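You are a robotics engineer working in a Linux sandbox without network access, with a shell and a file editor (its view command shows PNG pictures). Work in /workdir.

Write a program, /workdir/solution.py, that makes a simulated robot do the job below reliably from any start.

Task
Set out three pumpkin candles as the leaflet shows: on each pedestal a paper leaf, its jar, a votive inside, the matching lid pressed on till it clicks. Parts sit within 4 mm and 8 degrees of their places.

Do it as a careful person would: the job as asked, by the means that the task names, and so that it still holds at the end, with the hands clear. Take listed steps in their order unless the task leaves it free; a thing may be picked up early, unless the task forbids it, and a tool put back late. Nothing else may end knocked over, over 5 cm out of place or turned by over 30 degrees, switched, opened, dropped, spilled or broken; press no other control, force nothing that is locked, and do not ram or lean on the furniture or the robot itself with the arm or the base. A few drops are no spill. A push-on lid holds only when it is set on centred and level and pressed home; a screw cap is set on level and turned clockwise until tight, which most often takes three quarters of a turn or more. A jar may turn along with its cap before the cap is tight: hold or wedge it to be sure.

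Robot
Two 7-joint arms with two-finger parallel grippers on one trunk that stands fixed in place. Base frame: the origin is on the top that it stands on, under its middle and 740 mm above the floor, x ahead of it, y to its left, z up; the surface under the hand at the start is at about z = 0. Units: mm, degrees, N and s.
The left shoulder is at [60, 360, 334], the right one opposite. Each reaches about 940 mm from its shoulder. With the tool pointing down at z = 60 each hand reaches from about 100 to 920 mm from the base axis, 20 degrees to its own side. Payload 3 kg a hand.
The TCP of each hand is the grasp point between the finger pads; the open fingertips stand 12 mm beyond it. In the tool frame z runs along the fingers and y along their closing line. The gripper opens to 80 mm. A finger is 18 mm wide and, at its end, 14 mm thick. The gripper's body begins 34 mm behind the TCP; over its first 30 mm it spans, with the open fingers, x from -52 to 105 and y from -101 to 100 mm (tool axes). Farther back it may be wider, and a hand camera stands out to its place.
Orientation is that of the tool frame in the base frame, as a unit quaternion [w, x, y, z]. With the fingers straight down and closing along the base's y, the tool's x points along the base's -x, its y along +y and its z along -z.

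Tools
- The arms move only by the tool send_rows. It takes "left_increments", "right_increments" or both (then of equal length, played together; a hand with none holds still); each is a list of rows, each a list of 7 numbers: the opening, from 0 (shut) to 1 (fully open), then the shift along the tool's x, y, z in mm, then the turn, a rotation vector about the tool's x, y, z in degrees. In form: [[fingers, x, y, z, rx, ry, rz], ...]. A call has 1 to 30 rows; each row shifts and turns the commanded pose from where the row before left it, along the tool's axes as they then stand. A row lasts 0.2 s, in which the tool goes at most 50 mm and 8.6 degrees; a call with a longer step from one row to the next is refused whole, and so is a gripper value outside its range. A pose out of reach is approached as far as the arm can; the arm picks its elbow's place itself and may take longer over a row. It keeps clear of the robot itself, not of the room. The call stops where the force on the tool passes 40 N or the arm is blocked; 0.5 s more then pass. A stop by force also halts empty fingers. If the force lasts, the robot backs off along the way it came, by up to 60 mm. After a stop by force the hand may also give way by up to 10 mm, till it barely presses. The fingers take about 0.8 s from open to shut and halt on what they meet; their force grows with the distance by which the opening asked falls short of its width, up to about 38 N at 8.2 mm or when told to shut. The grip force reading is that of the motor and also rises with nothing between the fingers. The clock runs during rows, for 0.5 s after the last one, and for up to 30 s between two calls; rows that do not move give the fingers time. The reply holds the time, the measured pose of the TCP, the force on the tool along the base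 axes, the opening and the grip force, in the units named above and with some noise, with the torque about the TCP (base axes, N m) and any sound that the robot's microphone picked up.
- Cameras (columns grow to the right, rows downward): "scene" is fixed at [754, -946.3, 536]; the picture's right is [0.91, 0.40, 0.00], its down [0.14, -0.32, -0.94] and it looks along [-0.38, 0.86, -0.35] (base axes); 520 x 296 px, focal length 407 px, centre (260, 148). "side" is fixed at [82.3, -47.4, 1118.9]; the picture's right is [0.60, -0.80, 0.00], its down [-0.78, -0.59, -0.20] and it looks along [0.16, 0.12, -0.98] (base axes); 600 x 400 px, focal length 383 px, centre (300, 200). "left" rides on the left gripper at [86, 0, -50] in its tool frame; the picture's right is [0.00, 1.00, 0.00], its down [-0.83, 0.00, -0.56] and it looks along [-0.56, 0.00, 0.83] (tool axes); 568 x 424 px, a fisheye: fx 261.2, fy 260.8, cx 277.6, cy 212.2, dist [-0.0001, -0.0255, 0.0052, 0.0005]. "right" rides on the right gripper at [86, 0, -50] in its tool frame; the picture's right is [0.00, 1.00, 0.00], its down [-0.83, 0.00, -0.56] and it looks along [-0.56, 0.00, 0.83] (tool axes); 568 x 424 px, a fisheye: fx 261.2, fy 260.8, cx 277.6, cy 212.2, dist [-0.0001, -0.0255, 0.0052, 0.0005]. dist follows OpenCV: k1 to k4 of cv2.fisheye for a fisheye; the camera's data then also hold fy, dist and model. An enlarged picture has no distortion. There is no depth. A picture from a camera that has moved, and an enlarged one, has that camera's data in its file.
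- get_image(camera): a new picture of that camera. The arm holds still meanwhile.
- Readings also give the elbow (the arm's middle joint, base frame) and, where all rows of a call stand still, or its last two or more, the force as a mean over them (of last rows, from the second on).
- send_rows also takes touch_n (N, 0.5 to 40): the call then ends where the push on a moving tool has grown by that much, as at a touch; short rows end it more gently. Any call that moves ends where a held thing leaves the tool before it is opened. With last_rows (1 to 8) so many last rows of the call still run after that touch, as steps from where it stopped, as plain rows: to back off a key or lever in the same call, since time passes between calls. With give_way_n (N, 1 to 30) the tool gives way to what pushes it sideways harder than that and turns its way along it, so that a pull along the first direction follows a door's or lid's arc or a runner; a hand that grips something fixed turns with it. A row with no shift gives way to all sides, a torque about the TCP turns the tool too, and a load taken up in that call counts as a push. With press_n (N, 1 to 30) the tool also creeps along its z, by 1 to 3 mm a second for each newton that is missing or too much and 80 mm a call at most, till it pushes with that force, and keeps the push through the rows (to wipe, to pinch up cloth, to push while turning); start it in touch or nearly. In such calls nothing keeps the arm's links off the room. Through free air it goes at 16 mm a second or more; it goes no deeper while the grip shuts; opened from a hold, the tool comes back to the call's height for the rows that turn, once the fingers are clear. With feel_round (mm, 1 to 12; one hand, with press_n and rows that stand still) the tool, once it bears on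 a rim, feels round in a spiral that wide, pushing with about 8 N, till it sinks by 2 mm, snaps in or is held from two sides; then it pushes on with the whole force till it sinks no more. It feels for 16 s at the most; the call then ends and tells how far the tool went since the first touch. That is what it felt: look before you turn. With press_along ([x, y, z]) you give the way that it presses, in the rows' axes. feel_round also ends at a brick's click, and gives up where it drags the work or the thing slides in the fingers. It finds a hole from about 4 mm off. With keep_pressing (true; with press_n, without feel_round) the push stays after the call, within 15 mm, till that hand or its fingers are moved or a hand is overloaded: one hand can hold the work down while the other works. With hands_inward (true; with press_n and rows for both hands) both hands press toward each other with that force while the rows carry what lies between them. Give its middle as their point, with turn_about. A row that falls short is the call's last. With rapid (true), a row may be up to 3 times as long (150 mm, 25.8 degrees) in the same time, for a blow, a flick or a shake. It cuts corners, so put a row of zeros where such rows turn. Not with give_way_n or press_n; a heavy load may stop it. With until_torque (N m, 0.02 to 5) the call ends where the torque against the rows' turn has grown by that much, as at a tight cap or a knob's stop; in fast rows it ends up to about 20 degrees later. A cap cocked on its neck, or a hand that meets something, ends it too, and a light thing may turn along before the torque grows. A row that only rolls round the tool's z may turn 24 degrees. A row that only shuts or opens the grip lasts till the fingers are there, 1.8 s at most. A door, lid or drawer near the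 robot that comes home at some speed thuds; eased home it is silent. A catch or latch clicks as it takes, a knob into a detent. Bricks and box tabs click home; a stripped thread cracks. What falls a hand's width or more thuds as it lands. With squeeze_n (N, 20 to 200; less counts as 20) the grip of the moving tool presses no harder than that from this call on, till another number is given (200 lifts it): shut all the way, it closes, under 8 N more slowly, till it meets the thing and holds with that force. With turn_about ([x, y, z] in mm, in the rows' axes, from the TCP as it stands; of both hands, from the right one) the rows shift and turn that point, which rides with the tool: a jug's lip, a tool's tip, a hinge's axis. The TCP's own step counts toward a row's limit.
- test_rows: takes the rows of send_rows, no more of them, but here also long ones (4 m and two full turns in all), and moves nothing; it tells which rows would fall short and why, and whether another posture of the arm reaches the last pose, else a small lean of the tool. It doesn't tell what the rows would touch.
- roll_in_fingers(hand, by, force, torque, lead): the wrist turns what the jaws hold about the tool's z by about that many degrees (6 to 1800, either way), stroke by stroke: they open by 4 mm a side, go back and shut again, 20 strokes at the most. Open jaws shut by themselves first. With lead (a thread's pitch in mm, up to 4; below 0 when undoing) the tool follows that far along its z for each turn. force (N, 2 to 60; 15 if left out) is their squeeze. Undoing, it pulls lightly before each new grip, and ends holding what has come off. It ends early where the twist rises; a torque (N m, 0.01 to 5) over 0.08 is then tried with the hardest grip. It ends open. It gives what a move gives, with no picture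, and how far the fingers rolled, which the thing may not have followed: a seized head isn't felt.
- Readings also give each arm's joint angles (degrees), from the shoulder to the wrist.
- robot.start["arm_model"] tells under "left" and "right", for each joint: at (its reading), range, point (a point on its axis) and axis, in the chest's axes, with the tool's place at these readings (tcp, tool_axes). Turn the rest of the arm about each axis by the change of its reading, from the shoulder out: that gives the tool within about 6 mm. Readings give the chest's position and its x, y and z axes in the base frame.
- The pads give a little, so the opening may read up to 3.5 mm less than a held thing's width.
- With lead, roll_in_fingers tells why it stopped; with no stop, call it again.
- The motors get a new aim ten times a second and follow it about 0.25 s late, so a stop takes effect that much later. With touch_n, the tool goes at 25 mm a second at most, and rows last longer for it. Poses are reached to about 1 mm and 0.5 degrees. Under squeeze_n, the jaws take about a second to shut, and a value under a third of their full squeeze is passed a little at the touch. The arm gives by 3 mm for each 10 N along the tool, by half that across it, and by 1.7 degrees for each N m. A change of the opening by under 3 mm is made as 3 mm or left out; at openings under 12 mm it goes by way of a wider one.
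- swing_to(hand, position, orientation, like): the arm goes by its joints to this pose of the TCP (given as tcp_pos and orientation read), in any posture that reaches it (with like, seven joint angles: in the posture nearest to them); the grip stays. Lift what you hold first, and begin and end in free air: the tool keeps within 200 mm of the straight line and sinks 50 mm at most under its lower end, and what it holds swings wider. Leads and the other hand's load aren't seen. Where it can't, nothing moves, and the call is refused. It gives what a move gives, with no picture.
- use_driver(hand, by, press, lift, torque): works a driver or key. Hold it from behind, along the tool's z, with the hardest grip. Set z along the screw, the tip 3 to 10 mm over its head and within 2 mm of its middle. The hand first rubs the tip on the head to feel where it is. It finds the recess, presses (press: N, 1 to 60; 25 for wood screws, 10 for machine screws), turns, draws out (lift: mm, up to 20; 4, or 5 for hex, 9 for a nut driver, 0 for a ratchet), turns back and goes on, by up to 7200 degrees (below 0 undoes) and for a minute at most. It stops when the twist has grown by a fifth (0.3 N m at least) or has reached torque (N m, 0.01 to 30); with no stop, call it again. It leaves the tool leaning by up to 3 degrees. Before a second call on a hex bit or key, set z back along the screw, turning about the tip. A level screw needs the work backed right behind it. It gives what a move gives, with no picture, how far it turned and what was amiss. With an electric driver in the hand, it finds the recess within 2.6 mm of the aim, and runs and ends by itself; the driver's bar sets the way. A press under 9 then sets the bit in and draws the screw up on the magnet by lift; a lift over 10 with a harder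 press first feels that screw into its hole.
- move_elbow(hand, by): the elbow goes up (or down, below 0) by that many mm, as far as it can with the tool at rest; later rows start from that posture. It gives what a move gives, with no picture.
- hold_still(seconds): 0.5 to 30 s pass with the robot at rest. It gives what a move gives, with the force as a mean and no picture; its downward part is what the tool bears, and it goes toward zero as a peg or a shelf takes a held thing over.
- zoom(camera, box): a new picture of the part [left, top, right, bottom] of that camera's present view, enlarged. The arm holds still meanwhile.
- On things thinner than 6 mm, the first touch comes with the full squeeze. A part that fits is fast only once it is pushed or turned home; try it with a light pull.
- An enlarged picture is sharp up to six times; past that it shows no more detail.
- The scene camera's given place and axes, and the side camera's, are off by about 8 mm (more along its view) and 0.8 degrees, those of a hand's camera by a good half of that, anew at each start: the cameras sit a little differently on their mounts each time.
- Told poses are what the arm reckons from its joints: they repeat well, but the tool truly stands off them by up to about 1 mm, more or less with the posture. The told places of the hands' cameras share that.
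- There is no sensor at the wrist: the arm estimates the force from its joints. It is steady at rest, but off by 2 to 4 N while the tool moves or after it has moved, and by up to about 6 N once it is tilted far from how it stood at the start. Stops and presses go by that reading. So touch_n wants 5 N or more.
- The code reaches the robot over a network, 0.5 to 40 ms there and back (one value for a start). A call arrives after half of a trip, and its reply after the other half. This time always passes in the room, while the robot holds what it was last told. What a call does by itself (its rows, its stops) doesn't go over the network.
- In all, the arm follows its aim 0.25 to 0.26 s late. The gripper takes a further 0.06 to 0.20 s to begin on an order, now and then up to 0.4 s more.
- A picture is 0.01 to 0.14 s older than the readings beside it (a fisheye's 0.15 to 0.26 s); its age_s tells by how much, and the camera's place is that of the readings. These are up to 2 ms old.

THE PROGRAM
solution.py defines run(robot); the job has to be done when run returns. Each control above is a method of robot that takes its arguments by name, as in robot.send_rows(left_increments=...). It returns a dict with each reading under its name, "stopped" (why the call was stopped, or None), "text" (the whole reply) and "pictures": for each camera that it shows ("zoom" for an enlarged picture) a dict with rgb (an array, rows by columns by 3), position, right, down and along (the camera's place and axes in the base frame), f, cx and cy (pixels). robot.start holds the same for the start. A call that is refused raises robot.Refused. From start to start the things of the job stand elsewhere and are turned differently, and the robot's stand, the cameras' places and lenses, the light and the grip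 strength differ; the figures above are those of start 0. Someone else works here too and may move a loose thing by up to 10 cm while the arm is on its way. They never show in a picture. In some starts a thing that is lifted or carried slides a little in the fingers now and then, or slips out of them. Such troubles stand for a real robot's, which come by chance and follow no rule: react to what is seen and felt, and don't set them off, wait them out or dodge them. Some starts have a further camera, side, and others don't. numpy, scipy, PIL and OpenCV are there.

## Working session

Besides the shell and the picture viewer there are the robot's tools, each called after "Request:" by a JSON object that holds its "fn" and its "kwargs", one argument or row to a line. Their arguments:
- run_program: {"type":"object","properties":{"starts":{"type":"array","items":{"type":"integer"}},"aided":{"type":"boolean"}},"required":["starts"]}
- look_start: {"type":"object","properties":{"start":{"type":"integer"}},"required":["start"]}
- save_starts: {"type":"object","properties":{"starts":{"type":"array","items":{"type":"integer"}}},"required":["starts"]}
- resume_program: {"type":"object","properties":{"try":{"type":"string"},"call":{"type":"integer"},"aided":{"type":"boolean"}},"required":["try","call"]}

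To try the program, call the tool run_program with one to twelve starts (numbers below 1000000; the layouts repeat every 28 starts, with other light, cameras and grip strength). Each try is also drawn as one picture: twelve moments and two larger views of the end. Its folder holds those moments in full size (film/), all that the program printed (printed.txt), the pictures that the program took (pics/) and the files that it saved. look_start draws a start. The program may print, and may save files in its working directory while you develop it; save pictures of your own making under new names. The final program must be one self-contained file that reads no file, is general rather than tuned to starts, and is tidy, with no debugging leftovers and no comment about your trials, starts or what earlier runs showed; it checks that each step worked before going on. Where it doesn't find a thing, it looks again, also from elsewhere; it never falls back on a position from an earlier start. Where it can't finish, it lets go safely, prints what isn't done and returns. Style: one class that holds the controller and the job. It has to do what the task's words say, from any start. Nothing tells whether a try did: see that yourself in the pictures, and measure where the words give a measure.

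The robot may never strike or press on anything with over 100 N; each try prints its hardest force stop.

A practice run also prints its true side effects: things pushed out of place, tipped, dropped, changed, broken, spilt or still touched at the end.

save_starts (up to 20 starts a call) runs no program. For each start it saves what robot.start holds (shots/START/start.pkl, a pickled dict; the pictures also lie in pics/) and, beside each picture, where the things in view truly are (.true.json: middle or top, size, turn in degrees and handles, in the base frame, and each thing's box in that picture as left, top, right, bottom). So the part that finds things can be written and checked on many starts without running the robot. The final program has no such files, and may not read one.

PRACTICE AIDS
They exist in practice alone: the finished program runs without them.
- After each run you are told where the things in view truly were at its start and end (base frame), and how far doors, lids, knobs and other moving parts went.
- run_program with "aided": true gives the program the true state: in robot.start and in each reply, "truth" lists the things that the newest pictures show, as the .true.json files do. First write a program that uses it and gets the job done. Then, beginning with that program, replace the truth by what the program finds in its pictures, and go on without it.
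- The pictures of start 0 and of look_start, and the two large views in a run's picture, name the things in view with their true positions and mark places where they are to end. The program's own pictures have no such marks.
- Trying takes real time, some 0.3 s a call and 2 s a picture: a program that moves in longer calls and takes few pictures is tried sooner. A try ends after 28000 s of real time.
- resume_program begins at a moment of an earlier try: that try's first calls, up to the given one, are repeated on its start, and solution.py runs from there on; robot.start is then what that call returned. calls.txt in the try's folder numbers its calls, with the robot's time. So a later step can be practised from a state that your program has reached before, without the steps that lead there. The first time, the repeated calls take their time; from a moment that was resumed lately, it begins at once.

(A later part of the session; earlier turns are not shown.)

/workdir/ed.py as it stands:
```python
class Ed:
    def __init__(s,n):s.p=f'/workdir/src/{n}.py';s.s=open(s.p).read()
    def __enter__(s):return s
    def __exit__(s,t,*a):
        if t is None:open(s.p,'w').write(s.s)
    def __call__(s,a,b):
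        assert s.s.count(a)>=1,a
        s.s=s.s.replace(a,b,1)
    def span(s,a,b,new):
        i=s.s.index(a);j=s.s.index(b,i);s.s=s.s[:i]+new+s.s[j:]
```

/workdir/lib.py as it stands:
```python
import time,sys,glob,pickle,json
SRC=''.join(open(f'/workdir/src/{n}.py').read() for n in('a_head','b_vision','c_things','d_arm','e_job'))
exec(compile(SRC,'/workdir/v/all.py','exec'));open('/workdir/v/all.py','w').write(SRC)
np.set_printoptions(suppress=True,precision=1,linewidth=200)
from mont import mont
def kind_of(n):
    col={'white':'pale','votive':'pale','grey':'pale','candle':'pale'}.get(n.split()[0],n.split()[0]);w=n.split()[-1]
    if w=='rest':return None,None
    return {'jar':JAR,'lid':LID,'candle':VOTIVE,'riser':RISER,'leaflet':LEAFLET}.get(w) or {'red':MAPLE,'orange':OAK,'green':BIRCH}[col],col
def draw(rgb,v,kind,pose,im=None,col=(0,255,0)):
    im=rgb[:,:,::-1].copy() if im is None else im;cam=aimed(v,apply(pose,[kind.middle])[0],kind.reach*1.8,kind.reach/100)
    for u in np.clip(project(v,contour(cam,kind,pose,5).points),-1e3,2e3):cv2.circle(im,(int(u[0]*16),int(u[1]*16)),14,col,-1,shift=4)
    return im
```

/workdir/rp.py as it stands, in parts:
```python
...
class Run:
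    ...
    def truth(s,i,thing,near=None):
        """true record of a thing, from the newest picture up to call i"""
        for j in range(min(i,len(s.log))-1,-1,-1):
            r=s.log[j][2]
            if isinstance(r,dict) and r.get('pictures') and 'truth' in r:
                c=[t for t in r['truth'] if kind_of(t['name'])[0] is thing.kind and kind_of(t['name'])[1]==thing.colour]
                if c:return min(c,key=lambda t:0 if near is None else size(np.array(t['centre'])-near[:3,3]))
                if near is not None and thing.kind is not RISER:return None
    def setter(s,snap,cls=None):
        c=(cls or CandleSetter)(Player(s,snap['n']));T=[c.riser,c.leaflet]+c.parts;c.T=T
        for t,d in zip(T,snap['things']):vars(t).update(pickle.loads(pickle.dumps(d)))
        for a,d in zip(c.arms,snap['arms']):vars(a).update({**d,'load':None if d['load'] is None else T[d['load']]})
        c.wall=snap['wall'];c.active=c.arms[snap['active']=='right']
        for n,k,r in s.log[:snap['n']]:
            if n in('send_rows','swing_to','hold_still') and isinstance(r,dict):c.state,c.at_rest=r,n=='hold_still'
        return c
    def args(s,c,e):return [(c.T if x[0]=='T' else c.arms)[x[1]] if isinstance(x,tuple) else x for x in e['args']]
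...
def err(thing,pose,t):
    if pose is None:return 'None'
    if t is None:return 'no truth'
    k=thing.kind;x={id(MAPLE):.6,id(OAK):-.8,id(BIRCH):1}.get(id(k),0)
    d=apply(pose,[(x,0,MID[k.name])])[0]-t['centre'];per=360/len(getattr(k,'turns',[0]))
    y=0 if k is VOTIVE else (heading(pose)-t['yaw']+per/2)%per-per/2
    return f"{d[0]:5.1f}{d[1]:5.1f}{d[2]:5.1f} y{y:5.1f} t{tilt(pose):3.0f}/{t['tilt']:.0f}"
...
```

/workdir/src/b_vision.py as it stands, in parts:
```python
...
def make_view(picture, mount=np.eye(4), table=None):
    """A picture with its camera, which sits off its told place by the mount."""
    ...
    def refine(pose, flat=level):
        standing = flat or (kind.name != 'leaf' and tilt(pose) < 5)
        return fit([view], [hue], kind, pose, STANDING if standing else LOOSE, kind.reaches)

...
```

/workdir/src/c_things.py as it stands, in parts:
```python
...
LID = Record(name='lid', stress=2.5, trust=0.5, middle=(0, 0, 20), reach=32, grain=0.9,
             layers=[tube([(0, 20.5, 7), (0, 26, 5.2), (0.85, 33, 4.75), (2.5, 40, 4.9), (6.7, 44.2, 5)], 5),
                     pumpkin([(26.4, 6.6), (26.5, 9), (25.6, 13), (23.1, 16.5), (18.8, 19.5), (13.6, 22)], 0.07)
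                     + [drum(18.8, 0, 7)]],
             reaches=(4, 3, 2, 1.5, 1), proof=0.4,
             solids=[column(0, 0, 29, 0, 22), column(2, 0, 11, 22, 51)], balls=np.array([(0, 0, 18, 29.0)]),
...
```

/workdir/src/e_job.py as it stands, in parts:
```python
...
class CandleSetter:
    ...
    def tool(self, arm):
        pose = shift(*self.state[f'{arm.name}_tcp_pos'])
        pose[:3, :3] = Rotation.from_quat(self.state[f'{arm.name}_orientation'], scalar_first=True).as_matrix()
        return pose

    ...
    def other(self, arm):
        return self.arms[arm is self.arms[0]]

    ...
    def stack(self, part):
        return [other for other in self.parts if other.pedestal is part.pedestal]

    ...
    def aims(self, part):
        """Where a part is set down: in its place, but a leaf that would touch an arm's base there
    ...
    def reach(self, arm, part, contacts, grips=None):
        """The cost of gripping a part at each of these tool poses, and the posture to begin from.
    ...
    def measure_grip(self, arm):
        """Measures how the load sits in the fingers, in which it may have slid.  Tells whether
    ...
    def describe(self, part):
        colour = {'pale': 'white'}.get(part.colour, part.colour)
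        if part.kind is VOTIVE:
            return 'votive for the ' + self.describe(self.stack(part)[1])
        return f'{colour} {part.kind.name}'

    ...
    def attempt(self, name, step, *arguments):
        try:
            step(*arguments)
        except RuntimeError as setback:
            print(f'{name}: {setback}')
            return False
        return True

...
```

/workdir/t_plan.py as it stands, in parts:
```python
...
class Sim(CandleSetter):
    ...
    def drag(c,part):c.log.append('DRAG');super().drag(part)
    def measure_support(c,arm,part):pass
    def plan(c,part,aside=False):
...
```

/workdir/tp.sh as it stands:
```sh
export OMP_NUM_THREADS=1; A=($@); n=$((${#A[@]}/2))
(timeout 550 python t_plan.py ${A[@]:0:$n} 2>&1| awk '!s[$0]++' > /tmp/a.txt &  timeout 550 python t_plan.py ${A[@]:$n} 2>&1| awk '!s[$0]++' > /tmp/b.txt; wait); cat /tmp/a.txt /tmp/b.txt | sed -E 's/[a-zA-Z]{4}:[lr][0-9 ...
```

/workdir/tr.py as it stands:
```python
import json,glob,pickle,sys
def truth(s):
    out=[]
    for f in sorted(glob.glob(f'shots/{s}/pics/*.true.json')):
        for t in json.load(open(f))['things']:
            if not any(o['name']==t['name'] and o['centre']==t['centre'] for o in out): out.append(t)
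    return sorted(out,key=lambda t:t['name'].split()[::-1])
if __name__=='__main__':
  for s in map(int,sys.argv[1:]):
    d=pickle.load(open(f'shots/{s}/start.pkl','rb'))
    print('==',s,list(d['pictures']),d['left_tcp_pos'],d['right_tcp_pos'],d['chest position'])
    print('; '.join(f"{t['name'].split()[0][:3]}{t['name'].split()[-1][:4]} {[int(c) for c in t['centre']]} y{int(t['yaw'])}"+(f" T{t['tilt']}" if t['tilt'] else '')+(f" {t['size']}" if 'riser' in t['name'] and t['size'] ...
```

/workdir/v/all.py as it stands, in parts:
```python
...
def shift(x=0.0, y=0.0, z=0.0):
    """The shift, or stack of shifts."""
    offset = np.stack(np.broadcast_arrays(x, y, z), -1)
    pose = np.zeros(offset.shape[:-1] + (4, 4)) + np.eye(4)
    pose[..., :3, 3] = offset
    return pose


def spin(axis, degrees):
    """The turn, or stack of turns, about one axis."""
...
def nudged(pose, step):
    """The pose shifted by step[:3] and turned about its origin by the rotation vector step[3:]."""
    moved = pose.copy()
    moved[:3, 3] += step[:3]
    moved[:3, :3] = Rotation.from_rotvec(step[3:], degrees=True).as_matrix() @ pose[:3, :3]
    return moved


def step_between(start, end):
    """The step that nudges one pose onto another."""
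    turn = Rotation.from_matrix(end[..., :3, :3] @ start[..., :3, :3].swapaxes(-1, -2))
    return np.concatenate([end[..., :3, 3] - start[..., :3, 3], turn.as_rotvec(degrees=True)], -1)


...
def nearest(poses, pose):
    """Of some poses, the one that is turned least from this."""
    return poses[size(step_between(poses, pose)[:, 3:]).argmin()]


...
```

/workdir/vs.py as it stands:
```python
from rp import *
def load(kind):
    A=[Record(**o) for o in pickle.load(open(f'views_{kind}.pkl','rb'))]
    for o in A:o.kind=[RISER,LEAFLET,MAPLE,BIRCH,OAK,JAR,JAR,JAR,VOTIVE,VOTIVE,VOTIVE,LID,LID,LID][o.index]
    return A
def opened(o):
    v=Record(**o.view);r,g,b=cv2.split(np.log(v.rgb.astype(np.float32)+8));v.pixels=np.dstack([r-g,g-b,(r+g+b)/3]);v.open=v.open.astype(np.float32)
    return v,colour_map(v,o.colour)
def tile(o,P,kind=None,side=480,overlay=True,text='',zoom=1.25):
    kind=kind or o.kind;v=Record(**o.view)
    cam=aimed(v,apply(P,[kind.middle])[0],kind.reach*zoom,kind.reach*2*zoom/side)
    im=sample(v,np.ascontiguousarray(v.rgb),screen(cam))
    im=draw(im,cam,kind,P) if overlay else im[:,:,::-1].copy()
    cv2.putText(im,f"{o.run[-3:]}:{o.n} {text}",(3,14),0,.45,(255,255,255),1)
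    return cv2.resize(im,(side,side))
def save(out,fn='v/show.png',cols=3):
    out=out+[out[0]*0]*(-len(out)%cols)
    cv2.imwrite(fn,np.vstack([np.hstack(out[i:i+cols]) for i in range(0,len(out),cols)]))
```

```bash
cd /workdir; sed -i 's/def measure_support(c,arm,part):pass/def measure_support(c,arm,part):return c.aims(part)/' t_plan.py; time bash tp.sh $(seq 0 27)
```

```text
== 0 OK    greL:l45/6+3 oraL:l45/6+5 | cpu 16 robot 284 swings 73 
== 1 OK    DRAG | cpu 15 robot 287 swings 67 
== 2 OK    whiJ:l30/6+1 | cpu 14 robot 279 swings 68 
== 3 OK    | cpu 14 robot 289 swings 67 
== 4 OK    whiJ:r95/22>> whiJ:l45/7+4 | cpu 14 robot 312 swings 77 
== 5 OK    | cpu 15 robot 263 swings 62 
== 6 OK    | cpu 12 robot 271 swings 64 
== 7 OK    oraL:r15/1>> bluL:l30/7>> | cpu 16 robot 301 swings 63 
== 8 OK    oraL:l30/8+5 whiL:r30/5>> | cpu 16 robot 295 swings 71 
== 9 OK    oraL:l15/6+1 whiL:r45/6>> | cpu 16 robot 298 swings 78 
== 10 OK    DRAG oraL:r24/4>> whiL:r58/11>> | cpu 17 robot 320 swings 76 
== 11 OK    | cpu 14 robot 278 swings 63 
== 12 OK    | cpu 13 robot 260 swings 58 
== 13 OK    | cpu 14 robot 279 swings 66 
== 14 OK    oraL:r15/9+5 | cpu 15 robot 280 swings 66 
== 15 OK    greL:l45/4+6 oraL:l45/11+7 | cpu 18 robot 309 swings 81 
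== 16 OK    oraL:l45/9+6 | cpu 13 robot 273 swings 68 
== 17 OK    | cpu 14 robot 290 swings 67 
== 18 OK    | cpu 14 robot 265 swings 70 
== 19 OK    votV:l45/7>> redL:l0/0>> oraL:l45/6+4 whiL:l0/0>> whiL:r45/9+42 bluL:l30/8>> | cpu 20 robot 428 swings 123 
== 20 OK    oraJ:r24/7+2 | cpu 14 robot 276 swings 65 
== 21 OK    | cpu 16 robot 250 swings 56 
== 22 OK    DRAG | cpu 15 robot 275 swings 66 
== 23 OK    DRAG whiL:r0/1>> | cpu 16 robot 349 swings 90 
== 24 OK    whiL:r33/16>> bluL:l30/6+1 | cpu 14 robot 287 swings 70 
== 25 OK    | cpu 13 robot 279 swings 73 
== 26 OK    | cpu 14 robot 288 swings 66 
== 27 OK    DRAG oraL:l45/6+6 | cpu 15 robot 301 swings 85 
real	3m32.906s
user	6m46.995s
sys	0m9.699s
```

```bash
cd /workdir; python - <<'EOF'
from ed import Ed
with Ed('e_job') as r:
    r.span("        stack = self.stack(part)\n        riders","        if np.isinf(cost):\n            raise RuntimeError('no grip reaches it')\n        way_up","""        riders = [other for other in self.stack(part)[part.level:] if other.mounted]
        step = step_between(part.pose, nearest(self.aims(part), part.pose)) * [1, 1, 0, 0, 0, 1]
        correction, choices = nudged(part.pose, step) @ inv(part.pose), []
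        for arm, handle in product(self.arms, riders if part.level else [part]):
            hold = handle.kind.hold
            cost, begin = self.reach(arm, handle, handle.pose @ hold.grips)
            cost += self.reach(arm, handle, correction @ handle.pose @ hold.grips)[0] + hold.cost + hold.unfit
            choices.append((cost.min(), begin[cost.argmin()], hold.grips[cost.argmin()], arm, handle))
        cost, posture, grip, arm, handle = min(choices, key=lambda choice: choice[0])
""")
    r("A closed jar is moved by its lid; a leaf","A closed jar may be moved by its lid; a leaf")
    r("shift(z=0 if handle is not riders[-1] else 2)","shift(z=2 if part.level or len(riders) == 1 else 0)")
    r("""        slid = max((refine(pose, (3, 0.7, 3, 2, 5, 5)) for pose in starts)""","""        starts += list(tool @ inv(grip) @ spin(Z, np.array([-10, 10])))
        slid = max((refine(pose, (3, 1, 3, 4, 5, 6)) for pose in starts)""")
    r("""                self.attempt(self.describe(part), self.advance, part)
            self""","""                self.attempt(self.describe(part), self.advance, part)
                if self.active.load:
                    self.attempt(self.describe(part), self.put_down, self.active, None)
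            self""")
with Ed('a_head') as r:r("from types import","from itertools import product\nfrom types import")
EOF
cat > /tmp/a.py <<'EOF'
import sys;sys.path.insert(0,'/workdir')
from vs import *
D=pickle.load(open('mounts.pkl','rb'));out=[]
for name,n in(('014_start108',374),('014_start99',486),('013_start79',435),('013_start75',615),('014_start103',736),('013_start66',346)):
    R=Run(name);M=D[R.dir][0];e=[e for e in R.events if e['name']=='measure_grip' and e['after']['n']==n][0]
    c=R.setter(e['before']);arm=R.args(c,e)[0];arm.mount=M[arm.name];g=arm.grip;ok=c.measure_grip(arm);P=c.tool(arm)@inv(arm.grip);t=R.truth(n,arm.load,P)
    print(name,ok,err(arm.load,P,t),'blind',err(arm.load,c.tool(arm)@inv(g),t),step_between(inv(g),inv(arm.grip)))
    v=make_view({**c.robot.last,'position':(c.tool(arm)@arm.eye)[:3,3]},arm.mount);v.rgb=c.robot.last['rgb']
    out.append(tile(Record(view=vars(v),run=name,n=n,kind=LID),P))
save(out)
EOF
python /tmp/a.py
```

```text
014_start108 True   0.0 -1.3 -5.8 y  0.3 t 10/5 blind  -0.3  1.6 -1.8 y  3.1 t  0/5 [-7.4  0.5  1.8  0.7 -9.4  3.4]
014_start99 True   0.8 -2.7 -1.0 y-10.6 t  0/3 blind   0.8 -2.7 -1.0 y-10.6 t  0/3 [0. 0. 0. 0. 0. 0.]
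013_start79 True   1.7 -0.8  0.2 y  0.1 t  3/4 blind  -0.2 -0.9 -1.0 y -6.0 t  0/4 [ 1.1  1.1 -0.8  4.4  2.7 -4.6]
013_start75 True  -0.5 -0.5 -2.0 y -7.6 t  2/7 blind   0.7  0.6 -2.3 y-15.9 t  0/7 [-0.   0.6 -0.5  4.6  2.3 -7. ]
014_start103 True   0.6  1.2 -2.9 y -7.2 t  2/7 blind   1.7  1.8 -2.2 y-20.1 t  0/7 [ -0.6   0.3   0.4   5.2   1.9 -11.9]
013_start66 True   1.2 -2.5 -2.7 y 18.9 t  0/6 blind   1.2 -2.5 -2.7 y 18.9 t  0/6 [0. 0. 0. 0. 0. 0.]
```

View /workdir/v/show.png

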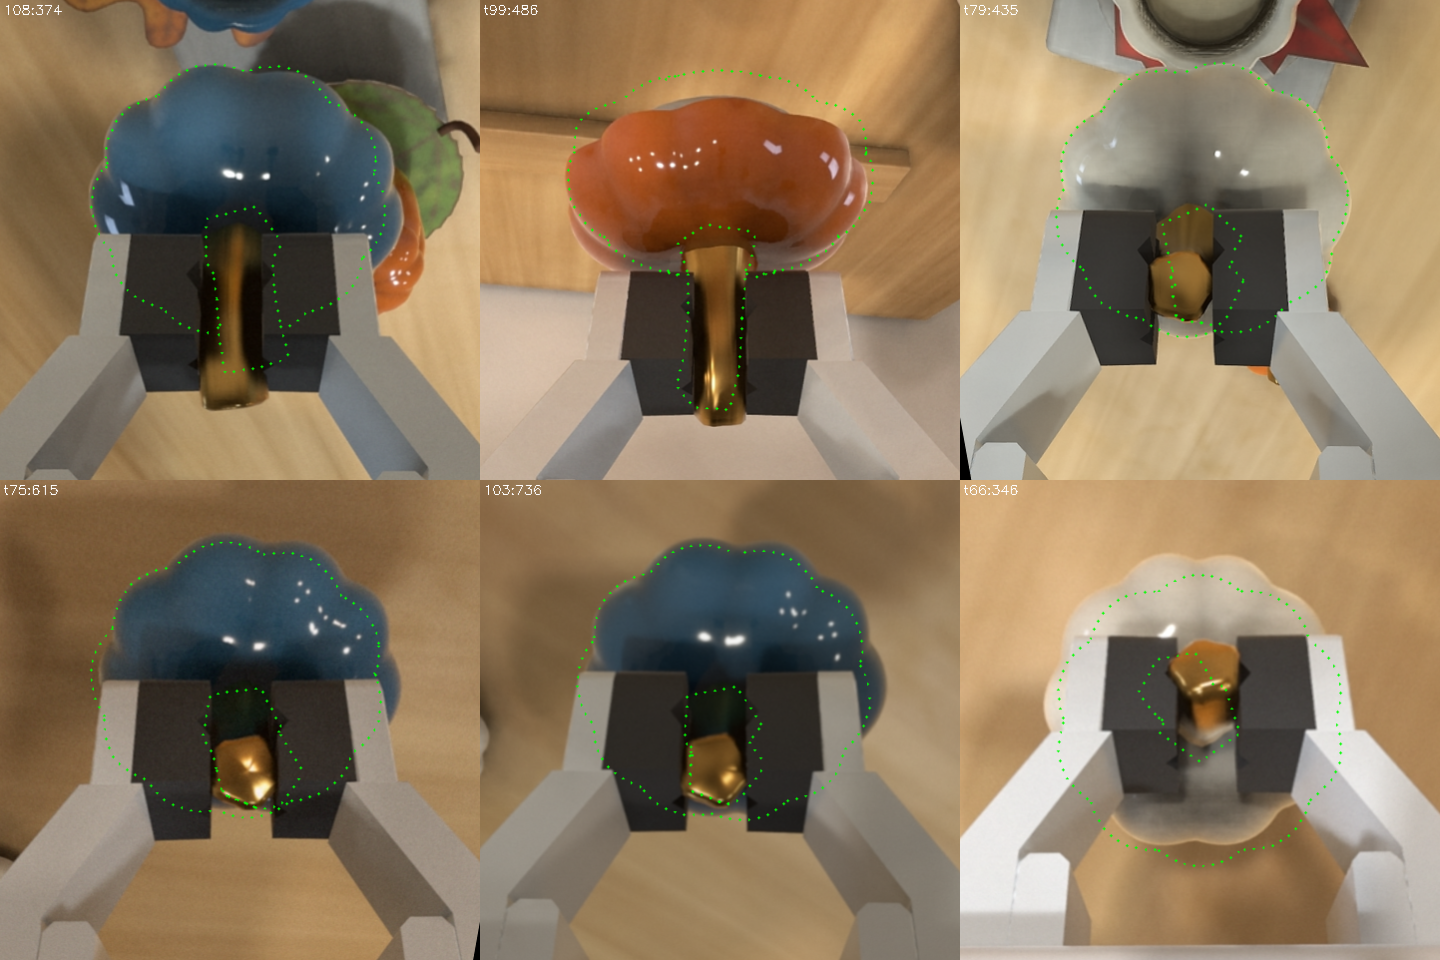

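```bash
cd /workdir; wc -l src/*.py; cat src/a_head.py src/b_vision.py
```

```text
  148 src/a_head.py
  310 src/b_vision.py
  112 src/c_things.py
  239 src/d_arm.py
  772 src/e_job.py
 1581 total
"""Sets out three pumpkin candles on the riser, as the leaflet shows.

Units are mm, degrees and N.  A pose is a 4 x 4 matrix in the base frame.
"""
from itertools import product
from types import SimpleNamespace as Record

import cv2
import numpy as np
from numpy.linalg import inv
from scipy.ndimage import gaussian_filter1d
from scipy.sparse.csgraph import dijkstra
from scipy.spatial.distance import cdist
from scipy.spatial.transform import Rotation


# ---------------------------------------------------------------- geometry

X, Y, Z = 0, 1, 2


def shift(x=0.0, y=0.0, z=0.0):
    """The shift, or stack of shifts."""
    offset = np.stack(np.broadcast_arrays(x, y, z), -1)
    pose = np.zeros(offset.shape[:-1] + (4, 4)) + np.eye(4)
    pose[..., :3, 3] = offset
    return pose


def spin(axis, degrees):
    """The turn, or stack of turns, about one axis."""
    angle = np.radians(degrees)
    i, j = (axis + 1) % 3, (axis + 2) % 3
    pose = np.zeros(np.shape(angle) + (4, 4)) + np.eye(4)
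    pose[..., i, i] = pose[..., j, j] = np.cos(angle)
    pose[..., j, i], pose[..., i, j] = np.sin(angle), -np.sin(angle)
    return pose


def apply(pose, points):
    return np.asarray(points, float) @ pose[..., :3, :3].swapaxes(-1, -2) + pose[..., None, :3, 3]


def nudged(pose, step):
    """The pose shifted by step[:3] and turned about its origin by the rotation vector step[3:]."""
    moved = pose.copy()
    moved[:3, 3] += step[:3]
    moved[:3, :3] = Rotation.from_rotvec(step[3:], degrees=True).as_matrix() @ pose[:3, :3]
    return moved


def step_between(start, end):
    """The step that nudges one pose onto another."""
    turn = Rotation.from_matrix(end[..., :3, :3] @ start[..., :3, :3].swapaxes(-1, -2))
    return np.concatenate([end[..., :3, 3] - start[..., :3, 3], turn.as_rotvec(degrees=True)], -1)


def size(vector):
    return np.linalg.norm(vector, axis=-1)


def unit(vector):
    return vector / np.maximum(size(vector), 1e-9)[..., None]


def heading(pose):
    return np.degrees(np.arctan2(pose[1, 0], pose[0, 0]))


def tilt(pose):
    return np.degrees(np.arccos(np.clip(pose[2, 2], -1, 1)))


def nearest(poses, pose):
    """Of some poses, the one that is turned least from this."""
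    return poses[size(step_between(poses, pose)[:, 3:]).argmin()]


def lattice(*axes):
    return np.stack(np.meshgrid(*axes, indexing='ij'), -1).reshape(-1, len(axes)).astype(float)


def ring(radius, z, x=0.0, count=48):
    angle = np.linspace(0, 2 * np.pi, count, endpoint=False)
    return np.column_stack([x + radius * np.cos(angle), radius * np.sin(angle), np.full(count, z)])


def drum(radius, low, high, x=0.0):
    return np.vstack([ring(radius, low, x), ring(radius, high, x)])


def lobed(radius, z, dent):
    """A ring of ten lobes, from crease to crease; the first lobe points along x."""
    angle = np.radians(np.arange(-18, 342, 6))
    swell = radius * (1 - dent * (1 - np.abs(np.cos(5 * angle))))
    return np.column_stack([swell * np.cos(angle), swell * np.sin(angle), np.full(60, z)])


def pumpkin(profile, dent):
    """The ten convex wedges of a pumpkin with this (radius, height) profile."""
    wedge = [lobed(radius, z, dent)[:7] for radius, z in profile] + [[(0, 0, z) for _, z in profile]]
    return list(apply(spin(Z, np.arange(0, 360, 36)), np.vstack(wedge)))


def tube(path, sides):
    """The convex pieces of a stalk along (x, z, radius) stations."""
    path = np.array(path, float)
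    lean = np.degrees(np.arctan2(np.gradient(path[:, 0]), np.gradient(path[:, 1])))
    rings = [apply(shift(x, 0, z) @ spin(Y, a), ring(r, 0, count=sides)) for (x, z, r), a in zip(path, lean)]
    return [np.vstack(pair) for pair in zip(rings, rings[1:])]


def block(xs, ys, zs, frame=np.eye(4)):
    """A solid is a box in a frame of its own, its upright edges rounded out by a radius."""
    low, high = np.array([xs, ys, zs], float).T
    return Record(frame=frame @ shift(*(low + high) / 2), half=(high - low) / 2, radius=0.0)


def column(x, y, radius, low, high, frame=np.eye(4)):
    return Record(frame=frame @ shift(x, y, (low + high) / 2), half=np.array([0, 0, (high - low) / 2]),
                  radius=radius)


def placed(solids, pose):
    return [Record(frame=pose @ s.frame, half=s.half, radius=s.radius) for s in solids]


def bulk(solid):
    """Points whose hull is the solid."""
    box = lattice(*[np.unique(np.linspace(-h, h, 7)) for h in solid.half])
    return apply(solid.frame, (box[:, None] + np.unique(ring(solid.radius, 0, count=16), axis=0)).reshape(-1, 3))


def distance(solid, points):
    """Signed distance of points from a solid."""
    def outside(a, b):
        return np.sqrt(np.maximum(a, 0) ** 2 + np.maximum(b, 0) ** 2) + np.minimum(np.maximum(a, b), 0)

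    local = solid.frame[:3, :3].T @ (points.reshape(-1, 3) - solid.frame[:3, 3]).T
    x, y, z = (np.abs(local) - solid.half[:, None]).astype(np.float32)
    return outside(outside(x, y) - solid.radius, z).reshape(points.shape[:-1])


def beads(start, end, radius, count):
    """A row of balls, each (x, y, z, radius)."""
    return np.column_stack([np.linspace(start, end, count), np.full(count, radius)])


# ---------------------------------------------------------------- vision

# Colours as (log red/green, log green/blue), less those of the table top.
PALETTE = [('wood', 0.0, 0.0), ('wood', 0.05, 0.08), ('pale', -0.11, -0.14), ('pale', -0.16, -0.28),
           ('blue', -0.42, -0.48), ('green', -0.25, 0.39), ('red', 0.62, -0.12),
           ('orange', 0.26, 0.34), ('orange', 0.48, 0.45), ('orange', 0.33, 0.08)]
CONTRAST = np.array([2.5, 2.0, 1.0], np.float32)    # what two chromas and brightness count at an edge
CHANCE = 0.35                                       # the share of a wrong outline that meets some edge
STANDING, LOOSE = (10, 10, 0.3, 0.3, 0.3, 20), (20, 20, 6, 10, 10, 20)    # how far a fit may take a thing
FLOORS = (0, 16)                                    # the heights of the table and of the leaf rest
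TOP = lattice(range(-60, 840, 4), range(-900, 1000, 4), [0]).reshape(225, -1, 3)    # a grid on the table


def make_view(picture, mount=np.eye(4), table=None):
    """A picture with its camera, which sits off its told place by the mount."""
    told = shift(*picture['position'])
    axes = np.column_stack([picture['right'], picture['down'], picture['along']])
    told[:3, :3] = Rotation.from_matrix(axes).as_matrix()
    red, green, blue = cv2.split(np.log(picture['rgb'].astype(np.float32) + 8))
    return Record(told=told, pose=told @ mount, table=table, shape=red.shape,
                  f=np.array([picture['f'], picture.get('fy', picture['f'])]),
                  centre=np.array([picture['cx'], picture['cy']]) - 0.5,
                  dist=picture['dist'] if picture.get('model') == 'fisheye' else None,
                  pixels=np.dstack([red - green, green - blue, (red + green + blue) / 3]),
                  open=np.ones(red.shape, np.float32))


def project(camera, points):
    seen = (np.asarray(points, float) - camera.pose[:3, 3]) @ camera.pose[:3, :3]
    if camera.dist is None:
        return camera.centre + camera.f * seen[..., :2] / np.maximum(seen[..., 2:], 1)
    angle = np.arctan2(size(seen[..., :2]), seen[..., 2])[..., None]
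    bent = angle * np.polyval([*camera.dist[::-1], 1], np.minimum(angle, 1.3) ** 2)
    return camera.centre + camera.f * unit(seen[..., :2]) * bent


def sample(camera, image, points):
    """What the image holds where a 2-d array of points shows; zero outside it."""
    return cv2.remap(image, project(camera, points).astype(np.float32), None, cv2.INTER_LINEAR)


def blurred(image, pixels):
    return cv2.GaussianBlur(image.astype(np.float32), (0, 0), pixels)


def grown(mask, pixels):
    return cv2.dilate(mask, cv2.getStructuringElement(cv2.MORPH_ELLIPSE, (2 * pixels + 1,) * 2))


def aimed(view, target, radius, scale):
    """A virtual camera at the view's place that looks at a target with scale mm to the pixel."""
    ray = target - view.pose[:3, 3]
    down = unit(np.cross(ray, view.pose[:3, 0]))
    pose = view.pose.copy()
    pose[:3, :3] = np.column_stack([np.cross(down, unit(ray)), down, unit(ray)])
    half = int(radius / scale)
    return Record(pose=pose, f=size(ray) / scale, centre=half, dist=None, shape=(2 * half + 1,) * 2,
                  depth=size(ray), scale=scale)


def screen(camera):
    """The points, at its target's depth, that the pixels of a virtual camera show."""
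    rows, columns = camera.shape
    flat = (lattice(range(rows), range(columns))[:, ::-1] - camera.centre) / camera.f
    return apply(camera.pose, np.column_stack([flat, np.ones(len(flat))]) * camera.depth).reshape(rows, columns, 3)


def polygon(camera, piece, pose):
    """The corners of a piece's outline as (x, y, z, column, row), clockwise in the picture.
    A flat piece is taken as it is listed, any other as convex."""
    points = apply(pose, piece)
    pixels = np.clip(project(camera, points), -2e4, 2e4).astype(np.float32)
    order = cv2.convexHull(pixels, returnPoints=False)[:, 0] if np.ptp(piece[:, 2]) else np.arange(len(piece))
    if cv2.contourArea(pixels[order], oriented=True) < 0:
        order = order[::-1]
    return np.hstack([points, pixels])[order]


def filled(camera, polygons):
    mask = np.zeros(camera.shape, np.uint8)
    for corner_list in polygons:
        cv2.fillPoly(mask, [np.round(corner_list[:, 3:] * 16).astype(np.int32)], 1, shift=4)
    return mask


def hide(view, pieces, pose, degrees):
    """Marks what these pieces cover, and a margin of so many degrees, as not to be used."""
    ahead = [piece[unit(apply(inv(view.pose) @ pose, piece))[:, 2] > 0.15] for piece in pieces]
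    mask = filled(view, [polygon(view, piece, pose) for piece in ahead if len(piece) > 2])
    view.open[grown(mask, int(np.radians(degrees) * view.f[0]) + 1) > 0] = 0


def contour(camera, kind, pose, gap):
    """Points along the visible edges of a thing, about gap pixels apart, with outward normals."""
    from_above = (camera.pose[:3, 3] - pose[:3, 3]) @ pose[:3, 2] > kind.middle[2]
    cover, found = np.zeros(camera.shape, np.uint8), []
    for layer in kind.layers if from_above else kind.layers[::-1]:
        outlines = [polygon(camera, piece, pose) for piece in layer]
        starts = np.vstack(outlines)
        sides = np.vstack([np.roll(outline, -1, 0) for outline in outlines]) - starts
        ends = np.cumsum(size(sides[:, 3:]))
        along = np.arange(gap / 2, ends[-1], gap)
        side = np.searchsorted(ends, along)
        spots = starts[side] + sides[side] * (1 - (ends[side] - along) / size(sides[side, 3:]))[:, None]
        normals = unit(sides[side, 3:])[:, ::-1] * [1, -1]
        mask = filled(camera, outlines)
        u, v = np.clip(np.round(spots[:, 3:] + 1.7 * normals), 0, camera.shape[0] - 1).astype(int).T
        free = (mask[v, u] == 0) & (grown(cover, 2)[v, u] == 0)
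        stress = kind.stress if layer is kind.layers[0] else 1
        marks = np.tile([gap * camera.scale * stress, layer is kind.layers[-1]], (len(spots), 1))
        found.append(np.hstack([spots, normals, marks])[free])
        cover |= mask
    found = np.vstack(found)
    return Record(points=found[:, :3], pixels=found[:, 3:5], normals=found[:, 5:7],
                  lengths=found[:, 7], outer=found[:, 8], cover=cover)


def table_colour(view):
    """The chroma of the table top, from a view over it."""
    chroma = sample(view, blurred(view.pixels, 1), TOP[40:165, 140:350])[..., :2].reshape(-1, 2)
    warm = np.median(chroma[chroma.sum(1) >= np.median(chroma.sum(1))], 0)
    return np.median(chroma[size(chroma - warm) < 0.1], 0)


def colour_map(view, colour):
    """How much each pixel of a view has the colour, from 0 to 1.  The wood's own colour is
    followed across the picture, as the light's sheen pales it."""
    chroma = cv2.resize(view.pixels[..., :2], None, fx=0.5, fy=0.5, interpolation=cv2.INTER_AREA) - view.table
    coarse, sheen, width = chroma[::4, ::4], 0, view.f[0] / 60
    for _ in range(5):
        wood = size(coarse - sheen) < 0.07
        sheen = blurred(coarse * wood[..., None], width) / (blurred(wood, width)[..., None] + 0.02)
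    plain = chroma - cv2.resize(sheen, chroma.shape[1::-1])
    misses = [size((plain if name == 'wood' else chroma) - tone) for name, *tone in PALETTE]
    wanted = np.array([name == colour for name, *_ in PALETTE], np.float32)
    return cv2.resize(wanted[np.argmin(misses, 0)], view.shape[::-1])


def blobs(view, colour, region):
    """Where patches of a colour and of a part's size lie in a region of the table, the clearest first."""
    grid = TOP + [0, 0, 20]
    patch = sample(view, colour_map(view, colour) * view.open, grid)
    peak = blurred(patch, 3 if colour == 'pale' else 6) - 1.6 * blurred(patch, 16)
    found = (peak >= grown(peak, 9)) & (peak > 0.1) & region
    return grid[found][np.argsort(-peak[found])]


def locate(views, kind, poses):
    """Of many poses, that at which a large pale thing covers most pale and is most fringed by wood."""
    score = np.zeros(len(poses))
    for view in views:
        pale = blurred((colour_map(view, 'pale') - 0.5) * view.open, 2)
        for first in range(0, len(poses), 20000):
            batch = slice(first, first + 20000)
            score[batch] += sample(view, pale, apply(poses[batch], kind.inside)).mean(1)
            score[batch] -= sample(view, pale, apply(poses[batch], kind.fringe)).mean(1)
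    return poses[score.argmax()]


def match(view, hue, kind, guesses, slack):
    """Slides each guessed pose level across the picture by up to slack mm, to where its edges
    and its colour agree best.  Returns the poses, the best first."""
    middle = apply(guesses, [kind.middle])[:, 0].mean(0)
    camera = aimed(view, middle, kind.reach * 1.4 + slack, kind.grain)
    stamp = aimed(view, middle, kind.reach * 1.4, kind.grain)
    points = screen(camera)
    blur = max(0.6, 0.5 * size(project(view, points[camera.centre, camera.centre + 1]) - project(view, middle)))
    usable = sample(view, view.open, points) > 0.99
    tint = ((sample(view, blurred(hue, blur), points) - 0.4) * usable).astype(np.float32)
    pixels = sample(view, blurred(view.pixels, blur), points) * CONTRAST
    across, down = (cv2.Sobel(pixels, -1, *order, scale=1 / 8) for order in ((1, 0), (0, 1)))
    inner = grown((~usable).astype(np.uint8), 2) == 0
    edges = []
    for angle in np.arange(8) * np.pi / 8:
        strength = size(across * np.cos(angle) + down * np.sin(angle))
        squarely = (strength ** 2 / ((across ** 2 + down ** 2).sum(-1) + 1e-9)) ** 4
        edges.append(blurred(inner * (squarely * strength / (strength + 0.04) - 0.15), 0.8))
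    span = camera.shape[0] - stamp.shape[0] + 1
    scores, poses = [], []
    for guess in guesses:
        line = contour(stamp, kind, guess, 3)
        stencil = (2.0 * line.cover - grown(line.cover, 4)) * kind.trust * kind.grain ** 2 * 4 / kind.reach
        score = cv2.matchTemplate(tint, stencil.astype(np.float32), cv2.TM_CCORR)
        sectors = np.round(np.arctan2(line.normals[:, 1], line.normals[:, 0]) * 8 / np.pi).astype(int) % 8
        spots = np.clip(np.round(line.pixels), 0, stamp.shape[0] - 1).astype(int)
        for (u, v), sector, length in zip(spots, sectors, line.lengths):
            score += length * edges[sector][v:v + span, u:u + span]
        row, col = np.unravel_index(score.argmax(), score.shape)
        ray = points[row + stamp.centre, col + stamp.centre] - view.pose[:3, 3]
        slide = view.pose[:3, 3] + ray * (middle[2] - view.pose[2, 3]) / ray[2] - middle
        scores.append(score[row, col])
        poses.append(shift(*slide) @ guess)
    return np.array(poses)[np.argsort(scores)[::-1]]


def edge_offsets(view, hue, kind, pose, reach):
    """Searches the picture for the edges of a thing, up to reach mm to either side of where the
    pose puts them."""
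    camera = aimed(view, apply(pose, [kind.middle])[0], kind.reach * 1.8, kind.reach / 100)
    line = contour(camera, kind, pose, 4)
    rays = unit(line.points - view.pose[:3, 3])
    tangents = unit(np.cross(rays, line.normals @ camera.pose[:3, :2].T))
    normals = np.cross(tangents, rays)
    pixel = 1 / np.median(size(project(view, line.points + normals) - project(view, line.points)))
    blur = max(1.1 * pixel, reach / 12)
    steps = np.linspace(-1, 1, 61) * (reach + 2 * blur)
    spacing = steps[1] - steps[0]
    across = line.points[:, None] + steps[:, None] * normals[:, None]
    profile = sum(sample(view, view.pixels, across + side * blur * tangents[:, None]) for side in (-1.5, 0, 1.5)) / 3
    slope = size(gaussian_filter1d(profile * CONTRAST, blur / spacing, axis=1, order=1)) * blur / spacing
    fade = -gaussian_filter1d(sample(view, hue, across), 7, axis=1, order=1, mode='nearest') * 7 / 0.4
    usable = sample(view, view.open, across) > 0.99
    usable = gaussian_filter1d(usable.astype(float), blur / spacing, axis=1) > 0.995
    peaks = (slope >= np.roll(slope, 1, 1)) & (slope >= np.roll(slope, -1, 1)) & usable & (np.abs(steps) <= reach)
    merit = peaks * np.sqrt(slope) * np.exp(-0.5 * (steps / reach) ** 2)
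    merit *= 1 + 2 * kind.trust * line.outer[:, None] * np.clip(fade, 0, 1)
    rows, best = np.arange(len(merit)), np.clip(merit.argmax(1), 1, len(steps) - 2)
    before, top, after = (slope[rows, best + k] for k in (-1, 0, 1))
    between = np.clip(0.5 * (before - after) / np.minimum(before - 2 * top + after, -1e-9), -1, 1)
    return Record(points=line.points, normals=normals, offsets=steps[best] + spacing * between, pixel=pixel,
                  lengths=line.lengths * usable[:, len(steps) // 2], whole=line.lengths.sum(),
                  sure=np.minimum(top / 0.03, 1) ** 2 * (merit.max(1) > 0))


def fit(views, hues, kind, pose, spread, reaches, frame=np.eye(4), mount_spread=(0,) * 6, anchors=()):
    """Fits a thing's pose to the edges in the views; spread tells how far it may stray along and
    about the axes of frame.  The camera's mount is fitted too if it is given room, also to the
    anchors: (view, hue, kind, pose) of what has a known place.  Tells which share of the edges was
    shown, the quality (the share of those that agree) and the evidence (the length of edge that
    agrees beyond chance)."""
    room = np.maximum(np.concatenate([spread, mount_spread]), 1e-4)
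    axes, strayed, mount = frame[:3, :3], np.zeros(12), inv(views[0].told) @ views[0].pose
    for reach in reaches:
        found, slopes = [], []
        for view, hue, seen, where in [*((view, hue, kind, pose) for view, hue in zip(views, hues)), *anchors]:
            if any(mount_spread):
                view = Record(**{**vars(view), 'pose': view.told @ mount})
            edges = edge_offsets(view, hue, seen, where, reach)
            lever = np.radians(np.cross(edges.points - pose[:3, 3], edges.normals))
            swing = np.radians(np.cross(edges.points - view.pose[:3, 3], edges.normals))
            own, eye = axes * (seen is kind), view.pose[:3, :3]
            slopes.append(np.hstack([edges.normals @ own, lever @ own, -edges.normals @ eye, -swing @ eye]))
            found.append(np.column_stack([edges.offsets, edges.lengths, edges.lengths / edges.whole, edges.sure,
                                          np.full(len(lever), 0.25 + edges.pixel)]))
        slope = np.vstack(slopes)
        offsets, lengths, weights, sure, noise = np.vstack(found).T
        step = np.zeros(12)
        for share in (0.6, 0.4, 0.25, 0.2):
            scale = np.maximum(share * reach, noise)
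            pull = 40 * weights * sure / (scale ** 2 * (1 + ((offsets - slope @ step) / scale) ** 2) ** 2)
            step = np.linalg.solve(slope.T * pull @ slope + np.diag(room ** -2),
                                   slope.T @ (pull * offsets) - strayed / room ** 2)
        strayed += step
        pose = nudged(pose, np.concatenate([axes @ step[:3], axes @ step[3:6]]))
        mount = mount @ nudged(np.eye(4), step[6:])
    agree = sure * np.exp(-((offsets - slope @ step) / noise) ** 2)
    return Record(kind=kind, pose=pose, mount=mount, shown=weights.sum() / len(views),
                  quality=agree @ weights / (weights.sum() + 1e-3), evidence=(agree - CHANCE) @ lengths)


def stem_side(view, hue, pose):
    """A lid's dome is the same at ten turns: the one at which its stem's edges agree best, the
    stem covers most of what is not coloured like the dome, and its cap most gold."""
    camera = aimed(view, apply(pose, [LID.middle])[0], LID.reach * 1.2, 0.4)
    pixels, usable = (sample(view, image, screen(camera)) for image in (view.pixels, view.open))
    stem, dome = LID.layers

    def mask(pieces, turn):
        return usable * filled(camera, [polygon(camera, piece, turn) for piece in pieces])

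    cover = mask(dome, pose) > 0
    if not cover.any():
        return pose
    unlike = (pixels - np.median(pixels[cover], 0)) * CONTRAST
    glint = blurred(unlike[..., 2] > 0.3, 1.5) > 0.1
    odd = (np.minimum(size(unlike), 1.0) - 0.45) * cover * ~glint
    gold = np.clip(1.5 - size((pixels[..., :2] - view.table - (0.13, 0.38)) / (0.16, 0.28)), 0, 1) - 0.3

    def merit(turn):
        coloured = (odd * mask(stem, turn) + gold * mask(stem[-1:], turn)).sum() * camera.scale ** 2
        return coloured + fit([view], [hue], LID, turn, STANDING, (1.5, 1)).evidence

    return max(pose @ JAR.turns, key=merit)


def recognise(view, kind, colour, guesses, slack, level=False):
    """The best fit of a thing that lies within slack mm of one of the guessed poses.  A leaf is
    held to the guess's height and slope only if it is known to be level; else it is laid flat on
    the table or on the leaf rest where that fits as well."""
    def refine(pose, flat=level):
        standing = flat or (kind.name != 'leaf' and tilt(pose) < 5)
        return fit([view], [hue], kind, pose, STANDING if standing else LOOSE, kind.reaches)

    hue = colour_map(view, colour)
    best = max(map(refine, match(view, hue, kind, guesses, slack)[:4]), key=lambda found: found.evidence)
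    if kind is LID:
        return refine(stem_side(view, hue, best.pose))
    for height in FLOORS if kind.name == 'leaf' else ():
        if abs(best.pose[2, 3] - height) < 5 and tilt(best.pose) < 4:
            flat = refine(shift(*best.pose[:2, 3], height) @ spin(Z, heading(best.pose)), True)
            return flat if flat.quality > best.quality - 0.1 else best
    return best


def table_edge(view):
    """The y at which the table ends on the left."""
    wood = sample(view, colour_map(view, 'wood'), TOP[55:180]).mean(0)
    return TOP[0, np.argmax(np.cumsum(wood - 0.3)), 1]
```

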